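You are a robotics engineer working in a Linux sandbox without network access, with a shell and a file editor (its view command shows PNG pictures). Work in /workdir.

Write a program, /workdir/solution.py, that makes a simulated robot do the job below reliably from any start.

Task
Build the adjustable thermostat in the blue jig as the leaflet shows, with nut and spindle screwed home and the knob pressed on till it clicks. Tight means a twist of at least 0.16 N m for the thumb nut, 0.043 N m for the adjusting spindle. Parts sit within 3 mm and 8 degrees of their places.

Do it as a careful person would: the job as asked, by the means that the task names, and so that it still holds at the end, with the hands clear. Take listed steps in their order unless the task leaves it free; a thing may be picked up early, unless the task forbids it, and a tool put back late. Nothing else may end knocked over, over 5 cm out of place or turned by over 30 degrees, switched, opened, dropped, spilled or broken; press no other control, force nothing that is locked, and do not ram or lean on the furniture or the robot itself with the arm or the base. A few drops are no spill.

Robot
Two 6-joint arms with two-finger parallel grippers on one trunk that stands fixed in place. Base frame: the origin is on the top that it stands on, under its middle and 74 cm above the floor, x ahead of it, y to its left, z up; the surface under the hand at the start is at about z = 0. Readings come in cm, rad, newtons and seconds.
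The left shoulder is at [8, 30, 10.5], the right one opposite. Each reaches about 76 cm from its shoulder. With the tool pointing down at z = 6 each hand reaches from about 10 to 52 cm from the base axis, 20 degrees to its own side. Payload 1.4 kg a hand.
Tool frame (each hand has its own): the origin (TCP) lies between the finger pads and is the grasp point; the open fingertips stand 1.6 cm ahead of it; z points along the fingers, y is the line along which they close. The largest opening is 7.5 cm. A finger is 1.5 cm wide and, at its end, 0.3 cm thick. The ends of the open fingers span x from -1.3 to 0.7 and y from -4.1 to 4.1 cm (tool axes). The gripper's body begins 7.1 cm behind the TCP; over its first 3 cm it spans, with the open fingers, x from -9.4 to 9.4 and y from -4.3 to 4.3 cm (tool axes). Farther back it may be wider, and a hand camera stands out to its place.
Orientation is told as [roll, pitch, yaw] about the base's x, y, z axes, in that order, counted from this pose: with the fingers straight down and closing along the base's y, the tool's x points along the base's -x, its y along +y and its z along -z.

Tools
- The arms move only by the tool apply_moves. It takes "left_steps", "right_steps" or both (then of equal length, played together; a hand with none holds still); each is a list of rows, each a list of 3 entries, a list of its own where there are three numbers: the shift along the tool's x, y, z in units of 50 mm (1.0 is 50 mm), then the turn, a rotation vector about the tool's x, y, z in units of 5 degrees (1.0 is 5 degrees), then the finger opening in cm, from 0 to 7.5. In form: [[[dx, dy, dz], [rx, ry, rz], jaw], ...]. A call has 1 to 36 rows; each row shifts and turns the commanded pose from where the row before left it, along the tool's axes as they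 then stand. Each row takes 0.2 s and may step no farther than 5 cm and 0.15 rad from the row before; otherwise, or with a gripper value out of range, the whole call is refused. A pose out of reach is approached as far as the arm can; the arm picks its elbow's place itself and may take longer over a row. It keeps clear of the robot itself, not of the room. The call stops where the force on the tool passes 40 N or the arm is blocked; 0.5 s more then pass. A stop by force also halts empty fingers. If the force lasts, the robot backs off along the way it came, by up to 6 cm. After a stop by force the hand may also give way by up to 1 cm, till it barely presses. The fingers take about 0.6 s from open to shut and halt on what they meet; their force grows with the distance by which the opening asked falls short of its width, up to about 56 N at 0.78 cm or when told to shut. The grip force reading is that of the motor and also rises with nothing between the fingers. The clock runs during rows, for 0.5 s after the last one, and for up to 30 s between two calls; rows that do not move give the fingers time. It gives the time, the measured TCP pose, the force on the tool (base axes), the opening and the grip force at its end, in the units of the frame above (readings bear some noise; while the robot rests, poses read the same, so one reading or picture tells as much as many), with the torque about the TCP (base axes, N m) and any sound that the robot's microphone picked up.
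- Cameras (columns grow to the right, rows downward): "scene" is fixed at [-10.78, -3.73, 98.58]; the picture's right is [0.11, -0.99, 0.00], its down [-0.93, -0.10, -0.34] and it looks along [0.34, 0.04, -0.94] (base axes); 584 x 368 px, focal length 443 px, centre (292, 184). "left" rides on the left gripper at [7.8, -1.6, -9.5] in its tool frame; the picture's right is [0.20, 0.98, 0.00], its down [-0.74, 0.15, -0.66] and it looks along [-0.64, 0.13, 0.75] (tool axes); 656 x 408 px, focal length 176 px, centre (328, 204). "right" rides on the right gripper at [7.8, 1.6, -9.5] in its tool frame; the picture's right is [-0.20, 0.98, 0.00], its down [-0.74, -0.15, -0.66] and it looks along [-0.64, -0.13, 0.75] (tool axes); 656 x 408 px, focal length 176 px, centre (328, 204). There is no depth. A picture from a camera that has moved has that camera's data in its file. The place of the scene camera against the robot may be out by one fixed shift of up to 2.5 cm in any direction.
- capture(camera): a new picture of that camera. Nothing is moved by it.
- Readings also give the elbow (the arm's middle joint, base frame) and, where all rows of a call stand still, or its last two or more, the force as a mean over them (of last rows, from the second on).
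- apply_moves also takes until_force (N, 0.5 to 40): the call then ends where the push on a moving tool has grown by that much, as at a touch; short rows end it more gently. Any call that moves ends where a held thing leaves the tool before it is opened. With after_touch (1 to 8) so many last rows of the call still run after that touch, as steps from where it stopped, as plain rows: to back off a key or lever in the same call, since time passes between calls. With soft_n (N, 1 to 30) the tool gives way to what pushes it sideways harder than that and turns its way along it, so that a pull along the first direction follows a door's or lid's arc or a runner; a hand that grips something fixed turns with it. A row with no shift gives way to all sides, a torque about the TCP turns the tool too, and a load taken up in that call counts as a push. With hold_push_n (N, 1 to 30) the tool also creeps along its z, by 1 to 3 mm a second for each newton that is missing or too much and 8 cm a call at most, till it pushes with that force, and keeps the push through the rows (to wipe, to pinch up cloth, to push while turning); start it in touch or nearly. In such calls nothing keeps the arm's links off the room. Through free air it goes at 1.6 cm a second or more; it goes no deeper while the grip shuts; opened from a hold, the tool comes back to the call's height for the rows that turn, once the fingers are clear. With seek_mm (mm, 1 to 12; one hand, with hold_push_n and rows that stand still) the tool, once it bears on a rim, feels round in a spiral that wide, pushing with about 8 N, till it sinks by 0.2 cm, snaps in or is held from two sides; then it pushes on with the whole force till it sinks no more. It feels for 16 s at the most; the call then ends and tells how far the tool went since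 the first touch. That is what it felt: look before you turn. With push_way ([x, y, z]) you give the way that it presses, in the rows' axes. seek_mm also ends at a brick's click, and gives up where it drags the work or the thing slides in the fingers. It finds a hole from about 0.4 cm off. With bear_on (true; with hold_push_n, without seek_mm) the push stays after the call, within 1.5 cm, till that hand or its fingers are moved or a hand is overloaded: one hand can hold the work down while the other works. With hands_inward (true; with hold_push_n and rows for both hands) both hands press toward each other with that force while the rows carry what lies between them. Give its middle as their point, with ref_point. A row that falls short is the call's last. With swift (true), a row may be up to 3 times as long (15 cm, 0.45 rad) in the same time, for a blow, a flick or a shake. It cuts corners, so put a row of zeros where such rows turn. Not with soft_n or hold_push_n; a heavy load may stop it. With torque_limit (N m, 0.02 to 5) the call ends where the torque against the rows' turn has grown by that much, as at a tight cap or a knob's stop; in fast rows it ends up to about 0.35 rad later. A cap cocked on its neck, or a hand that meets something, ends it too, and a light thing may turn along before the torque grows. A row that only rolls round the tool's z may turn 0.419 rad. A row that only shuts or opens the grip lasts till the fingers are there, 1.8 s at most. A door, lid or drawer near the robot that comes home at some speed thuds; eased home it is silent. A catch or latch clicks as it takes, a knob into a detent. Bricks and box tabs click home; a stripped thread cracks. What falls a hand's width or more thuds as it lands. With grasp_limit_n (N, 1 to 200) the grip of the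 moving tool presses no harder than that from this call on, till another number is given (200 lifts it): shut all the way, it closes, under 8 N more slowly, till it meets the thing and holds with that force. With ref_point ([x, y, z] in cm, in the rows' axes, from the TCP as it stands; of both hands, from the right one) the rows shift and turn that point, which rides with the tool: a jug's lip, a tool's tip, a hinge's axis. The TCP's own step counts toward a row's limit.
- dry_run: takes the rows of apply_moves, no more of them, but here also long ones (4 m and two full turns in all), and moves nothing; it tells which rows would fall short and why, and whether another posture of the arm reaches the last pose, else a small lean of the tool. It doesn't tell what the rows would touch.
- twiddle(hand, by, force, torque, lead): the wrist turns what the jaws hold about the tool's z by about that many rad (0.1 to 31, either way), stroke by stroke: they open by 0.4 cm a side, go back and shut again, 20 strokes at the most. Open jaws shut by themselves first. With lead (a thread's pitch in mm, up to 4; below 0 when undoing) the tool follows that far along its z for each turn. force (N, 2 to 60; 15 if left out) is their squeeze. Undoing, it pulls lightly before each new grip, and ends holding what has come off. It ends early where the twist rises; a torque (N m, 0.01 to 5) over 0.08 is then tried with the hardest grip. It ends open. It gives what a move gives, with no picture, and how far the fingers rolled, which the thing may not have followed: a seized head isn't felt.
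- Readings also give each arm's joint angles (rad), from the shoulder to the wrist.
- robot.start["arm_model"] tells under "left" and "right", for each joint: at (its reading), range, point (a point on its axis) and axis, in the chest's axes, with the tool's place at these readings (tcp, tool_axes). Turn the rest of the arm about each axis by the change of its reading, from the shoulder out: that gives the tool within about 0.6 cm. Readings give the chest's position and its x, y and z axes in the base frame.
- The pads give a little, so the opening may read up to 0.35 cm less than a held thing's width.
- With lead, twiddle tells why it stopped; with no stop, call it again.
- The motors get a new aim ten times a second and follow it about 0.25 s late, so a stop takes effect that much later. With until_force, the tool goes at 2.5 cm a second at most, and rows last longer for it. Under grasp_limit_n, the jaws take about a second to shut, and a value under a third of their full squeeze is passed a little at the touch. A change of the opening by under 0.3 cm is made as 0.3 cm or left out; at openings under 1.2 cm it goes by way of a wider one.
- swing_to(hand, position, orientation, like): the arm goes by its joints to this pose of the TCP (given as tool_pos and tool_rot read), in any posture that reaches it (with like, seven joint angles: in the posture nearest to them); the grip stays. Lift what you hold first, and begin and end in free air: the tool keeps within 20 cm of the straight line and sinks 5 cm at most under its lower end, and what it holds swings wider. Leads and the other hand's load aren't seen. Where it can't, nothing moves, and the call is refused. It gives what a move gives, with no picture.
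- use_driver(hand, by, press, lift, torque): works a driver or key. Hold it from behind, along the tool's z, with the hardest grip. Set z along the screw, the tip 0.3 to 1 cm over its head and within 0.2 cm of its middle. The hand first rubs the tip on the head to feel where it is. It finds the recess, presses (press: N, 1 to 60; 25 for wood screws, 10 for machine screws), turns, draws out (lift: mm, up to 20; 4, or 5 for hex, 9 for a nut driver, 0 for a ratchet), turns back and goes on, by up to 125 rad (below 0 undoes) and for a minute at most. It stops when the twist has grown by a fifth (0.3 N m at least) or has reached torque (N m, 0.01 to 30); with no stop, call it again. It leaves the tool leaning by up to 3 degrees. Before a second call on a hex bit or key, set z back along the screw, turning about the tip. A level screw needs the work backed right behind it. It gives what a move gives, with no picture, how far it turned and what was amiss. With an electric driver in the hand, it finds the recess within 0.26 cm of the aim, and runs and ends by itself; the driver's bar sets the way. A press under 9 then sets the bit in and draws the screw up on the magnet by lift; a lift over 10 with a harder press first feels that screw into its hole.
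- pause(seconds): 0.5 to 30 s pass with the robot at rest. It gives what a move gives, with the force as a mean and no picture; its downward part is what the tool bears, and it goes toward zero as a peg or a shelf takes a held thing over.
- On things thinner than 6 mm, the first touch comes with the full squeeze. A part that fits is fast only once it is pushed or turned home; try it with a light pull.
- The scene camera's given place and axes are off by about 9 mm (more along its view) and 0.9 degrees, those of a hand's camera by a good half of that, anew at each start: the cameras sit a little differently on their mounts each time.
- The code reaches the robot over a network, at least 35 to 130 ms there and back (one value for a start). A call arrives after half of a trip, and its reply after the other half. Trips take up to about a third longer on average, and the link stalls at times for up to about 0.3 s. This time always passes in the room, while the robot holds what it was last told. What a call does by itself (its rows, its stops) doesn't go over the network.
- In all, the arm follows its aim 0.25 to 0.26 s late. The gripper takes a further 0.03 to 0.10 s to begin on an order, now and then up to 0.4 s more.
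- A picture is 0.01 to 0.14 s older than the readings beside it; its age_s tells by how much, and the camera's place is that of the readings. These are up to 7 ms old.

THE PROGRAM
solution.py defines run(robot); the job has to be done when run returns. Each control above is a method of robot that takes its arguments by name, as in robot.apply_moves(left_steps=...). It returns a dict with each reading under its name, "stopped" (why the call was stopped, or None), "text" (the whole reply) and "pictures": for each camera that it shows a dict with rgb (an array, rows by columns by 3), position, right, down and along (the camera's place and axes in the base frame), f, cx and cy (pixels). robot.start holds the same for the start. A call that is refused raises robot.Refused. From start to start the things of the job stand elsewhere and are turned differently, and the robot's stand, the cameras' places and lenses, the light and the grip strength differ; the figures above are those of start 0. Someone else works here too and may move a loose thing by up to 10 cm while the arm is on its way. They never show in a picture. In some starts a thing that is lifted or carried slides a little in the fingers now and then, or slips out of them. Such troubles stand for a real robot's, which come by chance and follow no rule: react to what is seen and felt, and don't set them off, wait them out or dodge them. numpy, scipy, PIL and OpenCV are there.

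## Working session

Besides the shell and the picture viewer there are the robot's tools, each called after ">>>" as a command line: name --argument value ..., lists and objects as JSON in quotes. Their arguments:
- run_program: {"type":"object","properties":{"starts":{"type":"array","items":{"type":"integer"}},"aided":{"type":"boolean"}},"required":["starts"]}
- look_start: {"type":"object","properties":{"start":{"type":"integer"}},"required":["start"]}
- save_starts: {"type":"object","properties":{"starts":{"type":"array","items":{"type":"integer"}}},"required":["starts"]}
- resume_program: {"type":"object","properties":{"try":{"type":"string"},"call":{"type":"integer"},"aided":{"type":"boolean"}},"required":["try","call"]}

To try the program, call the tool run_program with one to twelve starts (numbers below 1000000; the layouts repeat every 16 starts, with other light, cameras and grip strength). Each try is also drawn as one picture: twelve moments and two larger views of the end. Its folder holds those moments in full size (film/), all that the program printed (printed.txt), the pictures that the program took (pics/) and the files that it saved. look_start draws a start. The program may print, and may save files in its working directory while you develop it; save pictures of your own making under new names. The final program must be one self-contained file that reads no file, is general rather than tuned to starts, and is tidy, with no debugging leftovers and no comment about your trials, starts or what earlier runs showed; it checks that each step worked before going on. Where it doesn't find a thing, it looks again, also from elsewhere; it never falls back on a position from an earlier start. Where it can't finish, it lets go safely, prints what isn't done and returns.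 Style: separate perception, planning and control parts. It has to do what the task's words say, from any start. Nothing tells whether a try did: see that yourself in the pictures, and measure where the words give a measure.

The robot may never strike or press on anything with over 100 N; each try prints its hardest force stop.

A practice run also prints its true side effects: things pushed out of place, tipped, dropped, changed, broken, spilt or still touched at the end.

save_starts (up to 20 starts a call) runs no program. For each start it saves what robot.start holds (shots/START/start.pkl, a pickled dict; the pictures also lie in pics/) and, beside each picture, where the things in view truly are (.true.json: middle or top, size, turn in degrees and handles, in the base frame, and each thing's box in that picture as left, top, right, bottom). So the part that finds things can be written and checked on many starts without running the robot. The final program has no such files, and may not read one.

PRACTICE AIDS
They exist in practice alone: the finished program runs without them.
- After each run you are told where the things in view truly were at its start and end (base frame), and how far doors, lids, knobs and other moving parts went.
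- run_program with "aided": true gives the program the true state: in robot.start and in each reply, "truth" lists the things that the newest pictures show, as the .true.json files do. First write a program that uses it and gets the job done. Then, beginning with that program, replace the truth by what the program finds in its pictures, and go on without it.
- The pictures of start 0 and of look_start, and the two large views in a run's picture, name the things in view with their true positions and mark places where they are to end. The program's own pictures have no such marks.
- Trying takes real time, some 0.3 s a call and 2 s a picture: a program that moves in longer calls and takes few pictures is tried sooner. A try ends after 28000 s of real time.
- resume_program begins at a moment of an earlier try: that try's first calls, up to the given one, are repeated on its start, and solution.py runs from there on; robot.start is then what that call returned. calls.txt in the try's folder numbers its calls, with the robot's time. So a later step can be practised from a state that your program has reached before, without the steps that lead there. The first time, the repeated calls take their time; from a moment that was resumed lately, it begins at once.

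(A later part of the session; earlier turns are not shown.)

```bash
cd /workdir && cat src/e_kinematics.py src/f_arm.py src/g_scene.py
```

```text
from c_fit import *
# =============================================================================
# Control: an arm's kinematics
# =============================================================================

def turns_about(axis, angles):
    """Rotation matrices about one axis, for an array of angles."""
    cross = np.cross(np.eye(3), axis)
    angles = np.asarray(angles)[..., None, None]
    return np.eye(3) + np.sin(angles) * cross + (1 - np.cos(angles)) * (cross @ cross)


class Kinematics:
    """Base yaw, three parallel pitch joints, wrist bend and wrist roll; all methods take arrays."""
    JOINTS = [0, 1, 3, 4, 5, 6]

    def __init__(self, model, chest):
        self.at, self.range, points, axes = (np.array(model[key], float)[self.JOINTS]
                                             for key in ("at", "range", "point", "axis"))
        self.points, self.axes = points + chest, unit(axes)
        self.tool = pose(np.add(model["tcp"], chest), Rotation.from_matrix(np.transpose(model["tool_axes"])).as_matrix())
        straight = self.at + np.arcsin(self.axes[5] @ self.axes[1]) * np.eye(6)[4]
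        self.points, self.axes = self.joints(straight)
        self.tool, self.at = self.tool_pose(straight), straight
        self.wrist = self.points[5] + self.axes[5] * ((self.points[4] - self.points[5]) @ self.axes[5])

    def links(self, q):
        """How each link is displaced from the reference posture."""
        q = np.asarray(q, float)
        result, total = [], np.eye(4)
        for j in range(6):
            step = np.zeros(q.shape[:-1] + (4, 4))
            step[..., :3, :3] = turns_about(self.axes[j], q[..., j] - self.at[j])
            step[..., :3, 3], step[..., 3, 3] = self.points[j] - step[..., :3, :3] @ self.points[j], 1
            total = total @ step
            result.append(total)
        return np.stack(result, -3)

    def tool_pose(self, q):
        return self.links(q)[..., 5, :, :] @ self.tool

    def joints(self, q):
        """A point on each joint's axis, and the axes."""
        links = self.links(q)
        turned = [np.einsum("...jab,jb->...ja", links[..., :3, :3], v) for v in (self.points, self.axes)]
        return turned[0] + links[..., :3, 3], turned[1]

    def jacobian(self, q, point):
        """Shift of a point on the tool, and its turn, for each joint's turn (base axes)."""
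        points, axes = self.joints(q)
        return np.c_[np.cross(axes, point - points), axes].T

    def solve(self, poses):
        """Joint angles for tool poses, and how far they stay from their limits (negative: beyond)."""
        displaced = poses @ inverse(self.tool)
        wrist = displaced[..., :3, :3] @ self.wrist + displaced[..., :3, 3] - self.points[0]
        outward = np.cross(self.axes[1], UP)
        yaw = np.arctan2(wrist @ np.cross(self.axes[0], outward), wrist @ outward)
        back = turns_about(self.axes[0], -yaw)
        basis = self.axes[[4, 1, 5]]
        m = basis @ back @ displaced[..., :3, :3] @ basis.T
        pitch = np.arctan2(m[..., 0, 2], m[..., 2, 2])
        bend, roll = np.arcsin(np.clip(-m[..., 1, 2], -1, 1)), np.arctan2(m[..., 1, 0], m[..., 1, 1])
        flat = UP + 1j * outward
        shoulder, elbow, knuckle = self.points[1:4] @ flat
        aim = ((back @ wrist[..., None])[..., 0] + self.points[0]) @ flat - shoulder
        aim = aim + np.exp(1j * pitch) * (knuckle - self.wrist @ flat)
        upper, lower = elbow - shoulder, knuckle - elbow
        cosine = (np.abs(aim) ** 2 - abs(upper) ** 2 - abs(lower) ** 2) / (2 * abs(upper * lower))
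        fold = np.arccos(np.clip(cosine, -1, 1)) - np.angle(lower / upper)
        lift = np.angle(aim / (upper + np.exp(1j * fold) * lower))
        q = self.at + np.stack([yaw, lift, fold, pitch - lift - fold, bend, roll], -1)
        margin = np.minimum(q - self.range[:, 0], self.range[:, 1] - q).min(-1)
        return q, np.minimum(margin, 0.93 - np.abs(cosine))
from e_kinematics import *
# =============================================================================
# Control: moving the soft arms
# =============================================================================

# Friction holds each joint till its command lies some way off.  A command that goes past that
# dead zone for one row and comes back makes a fine step; a longer move is led by the drag.
DEAD_ZONE = np.array([11.0, 29.5, 21.4, 15.2, 18.0, 17.7]) * 1e-3
PULSE_GAIN = np.array([0.76, 0.89, 0.79, 0.59, 0.61, 0.6])
DRAG = np.array([8.5, 19.0, 13.0, 11.5, 13.0, 12.5]) * 1e-3
SAG = np.array([0.0, 2.5, 2.3, 0.0, 0.0, 0.0]) * 1e-3
SCATTER = np.array([2.5, 3.2, 2.8, 1.8, 1.8, 1.5]) * 1e-3
PLAY = np.array([3.3, 0.5, 0.5, 1.5, 2.4, 0.5]) * 1e-3
JOINT_SETS = np.array(list(itertools.product((0, 1), repeat=6)))[1:]

# What parts the true arm from the readings: joint offsets, flex per N m, the base's shift and tilt.
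USUAL_FAULTS = np.r_[np.zeros(9), 0.01, 0.01, 0.01, np.zeros(6)]
FAULT_SPREAD = np.r_[np.full(6, 0.028), 0, 0.002, 0.003, 0.006, 0.006, 0.006, np.full(3, 0.3), 0.018, 0.018, 0.005]
HAND_BALLS = np.array([(0, 0, 0, 2.6), (-1.2, 0, -2.5, 2.7), (-3, 0, -5, 3.4), (-4.4, 2, -8, 4.0), (-4.4, -2, -8, 4.0),
                       (-4.4, 0, -12.5, 4.3), (-4.4, 0, -16.6, 4.3), (8.4, 0, -10.4, 2.8), (3, 0, -13, 1.8)])
BALL_RADII = np.r_[HAND_BALLS[:, 3], 5.2, np.full(6, 4.0), np.full(5, 4.8), 7.0, 7.0]
OWN_BASE = slice(-7, None)
MAX_GAP = 7.5


class Setback(Exception):
    """A step did not work as planned."""


@functools.cache
def hand_points(gap):
    """Points on the edges of a hand with its fingers so far apart (tool frame)."""
    fingers = [np.vstack([shape.edges[::4, :3], shape.pieces[0].corners]) + [0, side * gap / 2, 0]
               for shape, side in zip(FINGERS, (1, -1))]
    return np.vstack(fingers + [SHAPES[name].edges[:, :3] for name in ("palm", "stalk")])


def carry_all(poses, points):
    return points @ np.swapaxes(poses[..., :3, :3], -1, -2) + poses[..., None, :3, 3]


class Arm:
    """One arm: where its hand truly is, and how to bring it elsewhere."""

    def __init__(self, rig, side):
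        start, self.belief = rig.robot.start, rig.belief
        self.rig, self.side = rig, side
        self.kinematics = Kinematics(start["arm_model"][side], start["chest position"])
        self.command = self._reading(start)
        self.q, self.jaw, self.load = self.kinematics.solve(self.command)[0], MAX_GAP, None
        self.dead_zone = np.array([DEAD_ZONE, DEAD_ZONE])
        self.faults = self.belief.reset(Numbers(USUAL_FAULTS), np.diag(FAULT_SPREAD ** 2))
        self.hand = self.belief.reset(Frame(self.hand_pose(self.q)), spread(0.1, 0.005))
        self.belief.mix(self.hand, 1.0, self.faults, self._fault_rates(self.q))
        mount = inverse(self.command) @ camera_pose(start["pictures"][side])
        self.camera = self.belief.reset(Frame(mount, self.hand), spread(0.4, 0.007))
        self.fingers = [Frame(np.eye(4), self.hand, shape, "finger") for shape in FINGERS]
        self.body = [Frame(np.eye(4), self.hand, SHAPES[name]) for name in ("palm", "stalk")]
        self.links = [Frame(np.eye(4), None, SHAPES["link"]) for _ in range(2)]
        self.foot = Frame(pose(self.kinematics.points[0] * [1, 1, 0]), None, SHAPES["foot"])
        self.absorb(start)

    # ---- the true arm ----

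    def _reading(self, reply):
        turned = Rotation.from_euler("xyz", reply[self.side + "_tool_rot"]).as_matrix()
        return pose(reply[self.side + "_tool_pos"], turned @ TOOL_DOWN)

    def _weight_torques(self, q):
        """What the weight of the links beyond each joint puts on it, in N m."""
        points, axes = self.kinematics.joints(q)
        hand = carry_all(self.kinematics.tool_pose(q), np.array([[-3.5, 0, -10.0]]))
        centres = np.concatenate([(points[..., 1:3, :] + points[..., 2:4, :]) / 2, points[..., 4:5, :], hand], -2)
        weights = np.array([0.12, 0.1, 0.05, 0.09]) * (np.arange(6)[:, None] < [2, 3, 4, 6])
        levers = weights @ centres - weights.sum(1)[:, None] * points
        return (np.cross(UP, levers) * axes).sum(-1)

    def _bend(self, q):
        return self.faults.local[:6] + self.faults.local[6:12] * self._weight_torques(q)

    def _base(self):
        foot = self.kinematics.points[0]
        return pose(foot + self.faults.local[12:15], self.faults.local[15:]) @ pose(-foot)

    def _fault_rates(self, q):
        """The hand's twist for each unit of each fault."""
        tool = self.kinematics.tool_pose(q + self._bend(q))
        joints = self.kinematics.jacobian(q + self._bend(q), tool[:3, 3])
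        base = np.eye(6)
        base[:3, 3:] = np.cross(np.eye(3), tool[:3, 3] - self.kinematics.points[0]).T
        return np.kron(np.eye(2), tool[:3, :3].T) @ np.c_[joints, joints * self._weight_torques(q), base]

    def hand_pose(self, q):
        """Where the hand truly is at these joint readings."""
        return self._base() @ self.kinematics.tool_pose(q + self._bend(q))

    def posture(self, hand_poses):
        """Joint readings that put the hand there, and their margin to the joints' limits."""
        true, margin = self.kinematics.solve(inverse(self._base()) @ hand_poses)
        q, limits = true - self._bend(true), self.kinematics.range
        return q, np.minimum(margin, np.minimum(q - limits[:, 0], limits[:, 1] - q).min(-1))

    def balls(self, q):
        """Centres of balls of BALL_RADII that cover the whole arm."""
        points = self.kinematics.joints(q)[0]
        shares = np.linspace(0, 1, 6)[:, None]
        links = [points[..., j:j + 1, :] * (1 - shares) + points[..., j - 1:j, :] * shares for j in (3, 2)]
        return np.concatenate([carry_all(self.hand_pose(q), HAND_BALLS[:, :3]), points[..., 4:5, :], links[0],
                               links[1][..., 1:, :], points[..., :1, :] - np.outer([0, 4], UP)], -2)

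    @property
    def solids(self):
        return [*self.fingers, *self.body, *self.links, self.foot]

    def absorb(self, reply):
        """Follows a reading; the hand's own error fades as the posture changes."""
        q = self.kinematics.solve(self._reading(reply))[0]
        step = np.abs(q - self.q)
        keep = np.exp(-np.linalg.norm(step) / 0.25)
        residue, before = twist_between(self.hand_pose(self.q), self.hand.local), self._fault_rates(self.q)
        self.q, self.hand.local, rates = q, self.hand_pose(q), self._fault_rates(q)
        self.hand.nudge(keep * residue)
        self.belief.mix(self.hand, keep, self.faults, rates - keep * before)
        play = rates[:, :6] * np.minimum(0.7 * step, 1.3 * PLAY)
        self.belief.widen(self.hand, (1 - keep ** 2) * spread(0.1, 0.005) + play @ play.T + spread(0.004, 0.0004))
        self.gap = max(reply[self.side + "_finger_gap"], 0.0)
        for finger, side in zip(self.fingers, (1, -1)):
            finger.local = pose((0, side * self.gap / 2, 0))
        points = self.kinematics.joints(q)[0]
        for link, start, end in zip(self.links, points[1:3], points[2:4]):
            link.local = pose(start, unit(np.cross(UP, end - start)) * np.arccos(unit(end - start)[2]))

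    def view(self):
        return View(self.rig.robot.capture(camera=self.side)["pictures"][self.side], self.camera)

    # ---- moves ----

    def _rows(self, postures):
        poses = [self.command, *self.kinematics.tool_pose(np.array(postures))]
        twists = [twist_between(a, b) for a, b in zip(poses, poses[1:])]
        return [[(t[:3] / 5).tolist(), (np.degrees(t[3:]) / 5).tolist(), float(self.jaw)] for t in twists]

    def _send(self, postures, **options):
        """Commands these joint angles, one row each."""
        for first in range(0, len(postures), 36):
            batch = postures[first:first + 36]
            reply = self.rig.ask("apply_moves", **{self.side + "_steps": self._rows(batch)}, **options)
            self.command = self.kinematics.tool_pose(batch[-1])
            if reply["stopped"] or "short" in reply["text"]:
                self.relax()
                raise Setback(f"the {self.side} arm was stopped: {reply['stopped'] or 'out of reach'}")
        return reply

    def relax(self):
        """Sets the command to where the arm is, so that it presses on nothing."""
        here = self.kinematics.tool_pose(self.q - SAG)
        self.rig.ask("swing_to", hand=self.side, position=here[:3, 3].tolist(),
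                     orientation=Rotation.from_matrix(here[:3, :3] @ TOOL_DOWN).as_euler("xyz").tolist())
        self.command = here

    def objection(self, postures):
        """What the robot itself has against going through these postures, if anything."""
        text = self.rig.robot.dry_run(**{self.side + "_steps": self._rows(postures)})["text"]
        return text if "short" in text else ""

    def glide(self, postures, pace=3.0):
        """Goes through the postures along straight lines in joint space, at most `pace` cm a row."""
        commands = []
        for start, end in zip([self.q, *postures], postures):
            line = self.kinematics.tool_pose(np.linspace(start, end, 9))
            length = np.linalg.norm(np.diff(line[:, :3, 3], axis=0), axis=1).max() * 8
            swing = np.linalg.norm(turn_of(np.swapaxes(line[:-1, :3, :3], 1, 2) @ line[1:, :3, :3]), axis=1).max() * 8
            count = int(1.25 * max(length / pace, swing / 0.1)) + 1
            shares = np.arange(1, count + 1) / count
            shares = shares - np.sin(2 * np.pi * shares) / (8 * np.pi)
            lead = DRAG * np.clip((end - start) / 0.002, -1, 1) - SAG
            commands += [start + share * (end - start) + lead for share in (*shares, 1.0)]
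        self._send([*commands, commands[-1], postures[-1] - SAG])

    def _pulse(self, step):
        start, ways = self.q, ((step > 0).astype(int), np.arange(6))
        self._send([start + np.sign(step) * self.dead_zone[ways] + step / PULSE_GAIN - SAG, start + step - SAG])
        lacking = np.clip(np.sign(step) * (start + step - self.q), -0.004, 0.004) / PULSE_GAIN
        self.dead_zone[ways] = np.clip(self.dead_zone[ways] + 0.25 * lacking, 0.7 * DEAD_ZONE, 1.35 * DEAD_ZONE)

    def _best_step(self, frame, axes, miss, tolerance):
        """The joint step, by as few joints as will do, that is likely to leave the least miss."""
        rates = np.kron(np.eye(2), axes.T) @ self.kinematics.jacobian(self.q, frame.place) / tolerance[:, None]
        strength = (rates ** 2).sum(0)
        used = rates * JOINT_SETS[:, None, :]
        normal = np.swapaxes(used, 1, 2) @ used + np.diag(1e-3 * strength + 1e-6)
        steps = np.linalg.solve(normal, ((miss / tolerance) @ used)[..., None])[..., 0]
        left = ((steps @ rates.T - miss / tolerance) ** 2).sum(1)
        return steps[(left + JOINT_SETS @ (strength * SCATTER ** 2) + 1e-3 * steps ** 2 @ strength).argmin()]

    def settle(self, frame, goal, tolerance, tries=8):
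        """Brings a frame that rides on the hand to the goal, within a tolerance in the goal's axes."""
        for _ in range(tries):
            miss = miss_of(frame, goal)
            if (np.abs(miss) < tolerance).all():
                return True
            step = self._best_step(frame, goal[:3, :3], miss, tolerance)
            if np.abs(step).max() < 0.025:
                self._pulse(step)
            else:
                self.glide([self.q + step], pace=0.6)
        return bool((np.abs(miss_of(frame, goal)) < tolerance).all())

    def open(self, gap):
        self.jaw = min(gap, MAX_GAP)
        self._send([self.q - SAG])

    def shut(self, force):
        self.jaw = 0.0
        self._send([self.q - SAG] * 2, grasp_limit_n=force)


def miss_of(frame, goal):
    """The shift and turn, in the goal's axes, that the frame lacks."""
    return -twist_between(goal, frame.world)


class Rig:
    """The robot with both its arms, which follow every reading."""

    def __init__(self, robot, belief):
        self.robot, self.belief = robot, belief
        self.arms = [Arm(self, side) for side in ("left", "right")]

    def ask(self, control, **arguments):
        reply = getattr(self.robot, control)(**arguments)
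        for arm in self.arms:
            arm.absorb(reply)
        return reply

    def other(self, arm):
        return self.arms[1 - self.arms.index(arm)]
from f_arm import *
from d_find import *
# =============================================================================
# Perception: the scene
# =============================================================================

class Scene:
    """Everything that is known to be on the table, kept up to date from pictures."""

    def __init__(self, robot):
        self.belief = Belief()
        self.rig = Rig(robot, self.belief)
        self.fixtures, self.parts, self.obstacles = {}, [], []
        self.trunk = Frame(np.eye(4), None, SHAPES["trunk"])

    @property
    def things(self):
        return [*self.fixtures.values(), *self.parts]

    @property
    def robot_solids(self):
        return [self.trunk] + [solid for arm in self.rig.arms for solid in arm.solids]

    def add_fixture(self, name, where):
        self.fixtures[name] = self.belief.reset(Frame(where, None, SHAPES[name], name),
                                                spread((2, 2, 1e-3), (1e-4, 1e-4, 0.05)))

    def add_part(self, name, where):
        part = Frame(where, None, SHAPES[name], name)
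        self.parts.append(part)
        self.rest(part, where, 0.15, 0.06)
        return part

    def rest(self, part, where, shift, angle, parent=None):
        """Notes that the part lies level there, give or take so much sideways and about the vertical."""
        part.put(where, parent)
        spun = part.name in ROUND and tilt_of(where) < 0.5
        self.belief.reset(part, spread((shift, shift, 0.015), (0.004, 0.004, 1e-4 if spun else angle)), np.eye(3))

    def fit(self, views):
        """Brings the belief in line with these views of the present moment."""
        sightings = []
        for view in views:
            back = inverse(view.camera.world)
            near = [thing for thing in self.things for middle in [carry(back, thing.middle)]
                    if middle[2] > -thing.shape.radius and np.linalg.norm(middle) < 20 + 4 * thing.shape.radius]
            sightings.append((view, near or list(self.fixtures.values())))
        return Fit(self.belief, sightings, self.things + self.robot_solids)

    def look(self, *arms):
        return self.fit([arm.view() for arm in arms])

    def fit_fingers(self, arm):
        """Finds how the camera sits on its hand from the fingers' outline."""
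        return Fit(self.belief, [(arm.view(), arm.fingers)], arm.body).match(*arm.fingers)
```

```bash
cd /workdir && cat src/h_plan.py src/i_job.py
```

```text
from g_scene import *
# =============================================================================
# Planning: grips, viewpoints and routes
# =============================================================================

Grip = collections.namedtuple("Grip", "hand width lean")
Transfer = collections.namedtuple("Transfer", "merit arm hold width goal")

ALONG, ACROSS, QUARTERS = (0, np.pi), (np.pi / 2, -np.pi / 2), np.arange(4) * np.pi / 2
ANY_TURN = np.arange(24) * np.pi / 12
# Where the pads may meet each part: x, z, how far the fingertips reach past that, the width, the hand's yaws.
CONTACTS = {
    "bracket": [(STUD_X, 2.3, 0.8, 0.49, QUARTERS), (3.3, 2.1, 0.7, 1.2, ALONG), (3.3, 2.1, 0.7, 0.69, ACROSS)],
    "bimetal": [(x, 0.06, 0.3, 1.38 - 0.054 * x, ALONG) for x in (1.9, 2.2, 2.5)] + [(0.3, 0.06, 0.3, 1.8, ALONG)],
    "copper": [(x, 0.06, 0.28, 1.8, ALONG) for x in (0.0, 0.3, 0.55)],
    "brass": [(x, 0.06, 0.28, 1.8, ALONG) for x in (0.15, 0.4, 0.65)],
    "bridge": [(x, 0.1, 0.3, 1.8, ALONG) for x in (2.2, 2.5, 2.8, 3.1, 3.4)],
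    "tube": [(0, 1.55, 0.5, 0.85, (0,))], "pin": [(0, 1.0, 0.33, 0.4, (0,))],
    "spacer": [(0, 0.42, 0.33, 2.21, (0,))], "ring": [(0, 0.25, 0.25, 2.42, (0,))],
    "washer": [(0, 0.09, 0.1, 1.41, (0,))], "nut": [(0, 0.7, 0.5, 2.4, (0,))],
    "knob": [(0, 0.9, 0.6, 2.56, (0,))], "spindle": [(0, 2.5, 0.42, 1.8, (0,))],
}
LEANS = (0.0, 0.17, -0.17, 0.35, -0.35, 0.52, -0.52)
SPARE_GAP = 0.8       # how much wider than a part the fingers open
ROUTE_MARGIN = 1.5


def raised(poses, height):
    return pose(height * UP) @ poses


def turns_of(name):
    """The turns about its axis that leave a part as it was."""
    return ANY_TURN if name in ROUND else QUARTERS if name == "tube" else np.zeros(1)


def finger_room(points, gap):
    """How near points in the tool frame come to the fingers."""
    return min(shape.distance(points - [0, side * gap / 2, 0], 1.0).min(initial=1.0)
               for shape, side in zip(FINGERS, (1, -1)))


@functools.cache
def grips_for(name, leans):
    """Hand poses in the part's frame at which the fingers meet nothing but the contact."""
    grips = []
    for (x, z, bite, width, yaws), lean in itertools.product(CONTACTS[name], leans):
        middle = 0.0 if name in ("nut", "spindle", "knob") else 0.12
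        to_low_corner = 0.0 if name == "spindle" else -0.35 * np.clip(lean / 0.3, -1, 1)
        for yaw in yaws:
            hand = pose((x, 0, z), turn(yaw * UP) @ turn((0, lean, 0)) @ TOOL_DOWN)
            hand = hand @ pose((-middle - to_low_corner, 0, bite - TIP))
            if finger_room(carry(inverse(hand), SHAPES[name].edges[:, :3]), width + 0.1) > 0:
                grips.append(Grip(hand, width, lean))
    return grips


class Planner:
    """Finds postures and routes that keep the arms clear of the table, its things and each other."""

    def __init__(self, scene):
        self.scene, self.random = scene, np.random.default_rng(1)

    # ---- room ----

    def _gaps(self, points, things, within):
        """Each point's distance from the table and the things, up to a limit."""
        flat = points.reshape(-1, 3)
        gaps = np.minimum(flat[:, 2], within)
        tree = cKDTree(flat, balanced_tree=False, compact_nodes=False)
        for thing in things:
            near = tree.query_ball_point(thing.middle, thing.shape.radius + within)
            if near:
                gaps[near] = np.minimum(gaps[near], thing.shape.distance(carry(inverse(thing.world), flat[near]), within))
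        return gaps.reshape(points.shape[:-1])

    def _arm_room(self, arm, postures, alone=False):
        """The room around the arm's links; `alone` leaves out the other arm."""
        balls, other = arm.balls(postures), self.scene.rig.other(arm)
        hand, links = slice(len(HAND_BALLS) + 1), slice(len(HAND_BALLS), OWN_BASE.start)

        def apart(first, first_radii, second, second_radii):
            distance = np.linalg.norm(first[..., :, None, :] - second[..., None, :, :], axis=-1)
            return (distance - first_radii[:, None] - second_radii).min((-1, -2))
        theirs = slice(-2, None) if alone else slice(None)
        return np.min([(self._gaps(balls[..., links, :], self.scene.obstacles, 8.0) - BALL_RADII[links]).min(-1),
                       (np.linalg.norm(balls[..., :2], axis=-1) - BALL_RADII).min(-1) - 4.0,
                       apart(balls[..., hand, :], BALL_RADII[hand], balls[..., OWN_BASE, :], BALL_RADII[OWN_BASE]),
                       apart(balls, BALL_RADII, other.balls(other.q)[theirs], BALL_RADII[theirs])], axis=0)

    def _things(self, but=None):
        held = [arm.load for arm in self.scene.rig.arms]
        return [thing for thing in self.scene.things + self.scene.obstacles if thing is not but and thing not in held]

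    def room(self, arm, postures):
        """The room around the arm, its hand and its load in each posture."""
        points = hand_points(np.ceil(arm.gap * 2) / 2)[::2]
        if arm.load:
            points = np.vstack([points, carry(arm.load.local, arm.load.shape.edges[::12, :3])])
        gaps = self._gaps(carry_all(arm.hand_pose(postures), points), self._things(), 2 * ROUTE_MARGIN)
        return np.minimum(gaps.min(-1), self._arm_room(arm, postures))

    def _hand_room(self, hand, gap, things):
        """The room around a hand at work; parts of it that are far from the tips need more."""
        points = hand_points(round(gap, 1))
        outer = (self._gaps(carry(hand, points), things, 2.0) - 0.06 * (TIP - points[:, 2])).min()
        near = [carry(inverse(hand) @ thing.world, thing.shape.edges[::2, :3]) for thing in things
                if np.linalg.norm(thing.middle - hand[:3, 3]) < thing.shape.radius + 7]
        return min(outer, finger_room(np.vstack(near), gap)) if near else outer

    # ---- grips ----

    def stance(self, arm, grip, part, places, rise):
        """The best of the part's poses to work at with this grip, as (merit, pose), or None."""
        hands, things, best = places @ grip.hand, self._things(part), None
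        postures, margins = arm.posture(np.array([hands, raised(hands, rise)]))
        ease = np.minimum(margins.min(0), 0.3) - 0.04 * np.abs(postures[0, :, 5])
        usable = np.flatnonzero((margins.min(0) > 0.045) & (np.abs(hands[:, 2, 1]) < 0.1))
        if len(usable):
            ease[usable] += 0.1 * np.minimum(self._arm_room(arm, postures[:, usable], True).min(0) - 1.5, 0) * 4
        for k in sorted(usable, key=lambda k: -ease[k]):
            if ease[k] < -0.6 or (best and ease[k] + 0.8 < best[0] + 0.02):
                break
            touching, hovering = (self._hand_room(raised(hands[k], lift), grip.width + SPARE_GAP, things)
                                  for lift in (0.0, 0.5))
            merit = ease[k] + 1.5 * min(touching, 0.2) + min(hovering, 0.5)
            if touching > -0.09 and hovering > 0.12 and (best is None or merit > best[0]):
                best = (merit, places[k])
        return best

    def transfer(self, part, start, goal, rise, leans=LEANS, arms=None):
        """The best way to take the part from its start to the goal in one grip, or None."""
        turns = np.array([pose(rotation=angle) for angle in turns_of(part.name)])
        best = None
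        for grip, arm in itertools.product(grips_for(part.name, leans), arms or self.scene.rig.arms):
            awkward = 0.8 * abs(grip.lean)
            if best and 2.2 - awkward < best.merit:
                continue
            pick = self.stance(arm, grip, part, start @ turns, 2.0)
            place = pick and self.stance(arm, grip, part, goal @ turns, rise)
            if place and (best is None or pick[0] + place[0] - awkward > best.merit):
                spin = inverse(start) @ pick[1]
                best = Transfer(pick[0] + place[0] - awkward, arm, spin @ grip.hand, grip.width, place[1] @ inverse(spin))
        return best

    # ---- viewpoints ----

    def viewpoint(self, arm, target, distances, elevations, merit=None, sights=None):
        """A posture from which the arm's camera sees the target well, or None."""
        count, uniform = 12000, self.random.uniform
        azimuth, elevation = uniform(-np.pi, np.pi, count), uniform(*elevations, count)
        towards = np.c_[np.cos(elevation) * np.cos(azimuth), np.cos(elevation) * np.sin(azimuth), np.sin(elevation)]
        eyes = target + towards * uniform(*distances, count)[:, None]
        leans = Rotation.from_rotvec(self.random.normal(0, 0.45, (count, 3)) * [1, 1, 0]).as_matrix()
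        cameras = np.tile(np.eye(4), (count, 1, 1))
        cameras[:, :3, :3] = leans @ turns_about(UP, uniform(-np.pi, np.pi, count)) @ TOOL_DOWN @ arm.camera.local[:3, :3]
        cameras[:, :3, 3] = eyes
        x, y, depth = np.einsum("na,nab->bn", target - eyes, cameras[:, :3, :3])
        postures, margins = arm.posture(cameras @ inverse(arm.camera.local))
        framed = (np.abs(x) < 1.2 * depth) & (np.abs(y) < 0.75 * depth)
        past_hand = (y < -0.4 * depth) | (np.abs(x) > (0.75 + 0.04 * arm.gap) * depth + 0.55 * y)
        usable = np.flatnonzero(framed & past_hand & (margins > 0.06))
        worth = -0.05 * np.linalg.norm(eyes - target, axis=1) - 0.03 * depth - 0.08 * np.abs(postures - arm.q).max(1)
        worth = worth + (merit(towards) if merit else 0)
        usable = usable[self._arm_room(arm, postures[usable]) > ROUTE_MARGIN]
        solids = self._things() + [solid for solid in self.scene.robot_solids if solid not in arm.solids]
        sights = target[None] if sights is None else sights
        for k in sorted(usable, key=lambda k: -worth[k])[:150]:
            hidden = first_hits(solids, eyes[k], unit(sights - eyes[k]))[0] < np.linalg.norm(sights - eyes[k], axis=1) - 1.5
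            if hidden.mean() < 0.3 and self.room(arm, postures[k:k + 1])[0] > ROUTE_MARGIN:
                if "no clear posture" not in arm.objection(postures[k:k + 1]):
                    return postures[k]
        return None

    # ---- routes ----

    def _is_clear(self, arm, stations):
        legs = [np.linspace(a, b, int(np.abs(b - a) @ [45, 45, 35, 25, 20, 12] / 2.0) + 2) for a, b in zip(stations, stations[1:])]
        postures = np.vstack(legs)
        tips = arm.hand_pose(postures)[:, :3, 3]
        room = self.room(arm, postures)
        needed = ROUTE_MARGIN
        for end in (0, -1):
            needed = np.minimum(needed, min(0.7 * room[end], room[end] - 0.1) + 0.15 * np.linalg.norm(tips - tips[end], axis=1))
        return (room >= needed).all() and not arm.objection(postures[np.linspace(1, len(postures) - 1, 24).astype(int)])

    def route(self, arm, goal):
        """Postures that lead the arm to the goal posture: straight, over the top, or by a random way."""
        start, back, limits = arm.q, -np.eye(6)[1], arm.kinematics.range
        routes = [[goal]] + [[start + back * lift] * (lift > 0) + [goal + back * sink] * (sink > 0) + [goal]
                             for lift, sink in itertools.product((0, 0.12, 0.25, 0.45), repeat=2) if lift + sink]
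        routes.sort(key=lambda route: np.linalg.norm(np.diff([start, *route], axis=0), axis=1).sum())
        for size in np.linspace(0.15, 0.7, 60):
            lift, sink = self.random.choice((0.1, 0.25), 2)
            way = (start + goal) / 2 + back * 0.4 + self.random.normal(0, size, 6)
            routes.append([start + back * lift, way, goal + back * sink, goal])
        for route in routes:
            inside = all(((limits[:, 0] + 0.04 < q) & (q < limits[:, 1] - 0.04)).all() for q in route[:-1])
            if inside and self._is_clear(arm, [start, *route]):
                return route
        raise Setback(f"there is no clear way for the {arm.side} arm")
from h_plan import *
# =============================================================================
# Planning: the job, step by step
# =============================================================================

# A part's seat (x and z in the bracket), and the heights above it at which the part is clear
# of everything, meets its guide, and is let go.
Step = collections.namedtuple("Step", "name x z clear entry release")
STEPS = (Step("bracket", 0.0, 0.0, 0.3, 0.29, 0.0),
         Step("bimetal", STUD_X, 0.5, 3.7, 3.7, 0.4),
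         Step("pin", STUD_X + CUP_X, 0.65, 2.1, 0.55, 0.1),
         Step("tube", STUD_X, 0.62, 3.6, 3.58, 0.4),
         Step("spacer", STUD_X, 0.62, 3.6, 2.08, 0.8),
         Step("copper", STUD_X, 1.24, 3.0, 1.46, 0.35),
         Step("spacer", STUD_X, 1.36, 2.9, 1.34, 0.45),
         Step("brass", STUD_X, 1.98, 2.3, 0.72, 0.3),
         Step("spacer", STUD_X, 2.1, 2.1, 0.6, 0.15),
         Step("bridge", STUD_X, 2.75, 1.5, 1.45, 0.15),
         Step("washer", STUD_X, 2.94, 1.3, 1.26, 0.45),
         Step("nut", STUD_X, 3.11, 1.1, 1.09, 0.6),
         Step("spindle", STUD_X + BUSH_X, 2.45, 1.8, 1.0, 0.6),
         Step("ring", STUD_X + BUSH_X, 5.45, 1.7, 1.68, 0.6),
         Step("knob", STUD_X + BUSH_X, 5.87, 1.3, 1.26, 0.6))

PARKED = np.array([0.0, -0.5, 2.2, 0.05, np.pi / 2, 0.0])
OVERVIEW = np.array([0.4, -0.2, 1.7, 1.4, np.pi / 2, 0.4])
MIRRORED = np.array([-1, 1, 1, 1, 1, -1])
GRIP_FORCE = 20.0
ROUGH = np.array([0.12, 0.12, 0.15, 0.03, 0.03, 0.03])
GRIPPING = np.array([0.06, 0.03, 0.05, 0.015, 0.025, 0.025])


class Job:
    def __init__(self, robot):
        self.scene = Scene(robot)
        self.rig, self.belief, self.planner = self.scene.rig, self.scene.belief, Planner(self.scene)
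        self.stack = []

    # ---- getting about ----

    def go(self, arm, posture):
        arm.glide(self.planner.route(arm, posture))

    def park(self, arm):
        if np.abs(arm.q - PARKED).max() > 0.1:
            self.go(arm, PARKED)

    def go_over(self, arm, hand, heights):
        """Takes the hand to the first of these heights over the pose that is in easy reach."""
        postures, margins = arm.posture(np.array([raised(hand, height) for height in heights]))
        self.go(arm, postures[np.argmax(np.minimum(margins, 0.06))])

    def rise(self, arm, height):
        """Lifts the hand straight up, at first in fine steps."""
        start = arm.hand.world
        for lift in (0.35, 0.8):
            arm.settle(arm.hand, raised(start, lift), np.array([0.06, 0.06, 0.2, 0.03, 0.03, 0.03]), 2)
        postures, margins = arm.posture(np.array([raised(start, lift) for lift in np.linspace(0.8, height, 6)]))
        arm.glide([arm.q + postures[max(0, (margins > 0.04).sum() - 1)] - postures[0]], pace=1.0)

    # ---- getting to know the table ----

    def set_up(self):
        stills = []
        for arm, mirror in zip(self.rig.arms, (1, MIRRORED)):
            arm.glide([arm.q - 0.35 * np.eye(6)[1], PARKED])
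            for gap in (MAX_GAP, 3.0, 0.0):
                arm.open(gap)
                self.scene.fit_fingers(arm)
        for arm, mirror in zip(self.rig.arms, (1, MIRRORED)):
            arm.glide([OVERVIEW * mirror])
        stills = [Still(arm.view(), self.scene.robot_solids) for arm in self.rig.arms]
        for name, where in find_fixtures(stills).items():
            self.scene.add_fixture(name, where)
        self.scene.look(*self.rig.arms)
        jig = self.scene.fixtures["jig"].place
        self.scene.obstacles = [Frame(pose(jig + (20, 9, 0), SQUARE_ON - 0.1), None, SHAPES["leaflet"]),
                                Frame(pose(jig + (4, -45, 0)), None, Shape([block(-9, 9, -6, 6, 0, 10)], 3.0))]
        return stills

    def survey(self):
        stills = []
        for arm, side in zip(self.rig.arms, (1, -1)):
            self.park(self.rig.other(arm))
            for x, y in ((24, 2), (40, 6), (40, 22), (26, 18), (28, 34), (12, 14)):
                posture = self.planner.viewpoint(arm, np.array([x, side * y, 0.0]), (19, 27), (1.0, 1.5))
                if posture is not None:
                    self.go(arm, posture)
                    view = arm.view()
                    self.scene.fit([view])
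                    stills.append(Still(view, self.scene.robot_solids))
        return stills

    # ---- handling ----

    def seat(self, step):
        base = self.stack[0].world if self.stack else self.scene.fixtures["jig"].world @ pose(JIG_FLOOR * UP)
        return base @ pose((step.x, 0, step.z))

    def servo(self, arm, frame, goal, tolerance, watchers, tries=4):
        """Moves and looks in turn till the frame is seen to be at the goal."""
        for _ in range(tries):
            arm.settle(frame, goal(), tolerance)
            self.scene.look(*watchers)
            if (np.abs(miss_of(frame, goal())) < 1.4 * tolerance).all():
                return True
        return False

    def pick(self, part, way):
        arm, tip = way.arm, Frame(pose(TIP * UP), way.arm.hand)
        arm.open(way.width + SPARE_GAP)
        self.go_over(arm, part.world @ way.hold, (4.0, 3.0, 2.0))
        self.belief.widen(part, spread((0.1, 0.1, 0), 0), np.eye(3))
        fit = self.scene.look(arm)
        if fit.match(part) < 0.4:
            raise Setback(f"the {part.name} is not where it was")
        for height, tolerance in ((1.6, ROUGH), (0.7, ROUGH * [1, 0.5, 1, 1, 1, 1]), (0.0, GRIPPING)):
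            self.servo(arm, tip, lambda: raised(part.world @ way.hold @ tip.local, height), tolerance, [arm])
        arm.shut(GRIP_FORCE)
        if abs(arm.gap - way.width + 0.1) > 0.3:
            raise Setback(f"the fingers missed the {part.name}")
        self.take(arm, part, way.hold)
        self.scene.look(arm)
        self.rise(arm, 3.0)

    def take(self, arm, part, hold):
        """Notes that the part is in the hand, which has squared it up between the pads."""
        twist = twist_between(hold, inverse(part.world) @ arm.hand.world) * [1, 0, 1, 1, 1, 0]
        part.parent, part.local, arm.load = arm.hand, inverse(hold @ pose(twist[:3], twist[3:])), part
        self.belief.reset(part, spread((0.08, 0.02, 0.06), (0.03, 0.03, 0.015)), arm.hand.world[:3, :3])

    def watch(self, arm, target):
        """Brings the other hand's camera to where it sees the target from the side."""
        other, along = self.rig.other(arm), unit(arm.camera.place - target)
        posture = self.planner.viewpoint(other, target, (10, 22), (0.2, 0.9),
                                         lambda towards: -0.8 * (towards @ along) ** 2 - 0.4 * towards[:, 2])
        if posture is None:
            return [arm]
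        self.go(other, posture)
        return [arm, other]

    def place(self, part, way, step):
        arm, jig = way.arm, self.scene.fixtures["jig"]
        spin = inverse(self.seat(step)) @ way.goal
        self.go_over(arm, way.goal @ inverse(part.local), step.clear + np.array([2.5, 1.8, 1.2]))
        watchers = self.watch(arm, part.middle - 1.5 * UP)
        self.belief.widen(part, spread((0.1, 0.01, 0.1), (0.02, 0.05, 0.01)), arm.hand.world[:3, :3])
        self.scene.look(*watchers)
        yaw = 0.1 if part.name in ROUND else 0.006 if part.name in ("bracket", "bridge") else 0.015
        fine = np.array([0.022, 0.022, 0.08, 0.02, 0.02, yaw])
        self.servo(arm, part, lambda: raised(self.seat(step) @ spin, step.clear + 0.6), np.maximum(fine, 0.7 * ROUGH), watchers)
        heights = [*np.arange(step.entry + 0.2, step.clear + 0.3, 0.8)[::-1]]
        for height in heights:
            self.servo(arm, part, lambda: raised(self.seat(step) @ spin, height), fine * (1 if height == heights[-1] else 2), watchers, 6)
        seat = inverse(jig.world) @ self.seat(step) @ spin
        for height in np.linspace(heights[-1], step.release, int((heights[-1] - step.release) / 0.45) + 2)[1:]:
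            if self.stack:
                self.belief.widen(self.stack[0], spread((0.02, 0.02, 0.005), (0.01, 0.004, 0.004)))
            self.belief.widen(part, spread(0.02, 0.01))
            self.servo(arm, part, lambda: raised(jig.world @ seat, height), fine * [1.5, 1.5, 1, 1, 1, 1.5], watchers, 2)
        return watchers, spin

    def release(self, part, way, step, watchers, spin):
        arm = way.arm
        arm.open(way.width + 0.6)
        arm.load = None
        self.scene.rest(part, self.seat(step) @ spin, 0.04, 0.04, self.stack[0] if self.stack else self.scene.fixtures["jig"])
        self.belief.widen(part, spread((0, 0, 0.05), (0.02, 0.02, 0)))
        self.rise(arm, step.clear + 1.5)
        fit = self.scene.look(*watchers)
        self.stack.append(part)
        return fit

    def fit_part(self, step):
        part = next(part for part in self.scene.parts if part.name == step.name and part not in self.stack)
        way = self.planner.transfer(part, part.world, raised(self.seat(step), step.release), step.clear + 1.0 - step.release)
        if way is None:
            raise Setback(f"no grip takes the {part.name} to its seat")
        way = way._replace(goal=raised(way.goal, -step.release))
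        self.park(self.rig.other(way.arm))
        self.pick(part, way)
        watchers, spin = self.place(part, way, step)
        self.release(part, way, step, watchers, spin)
```

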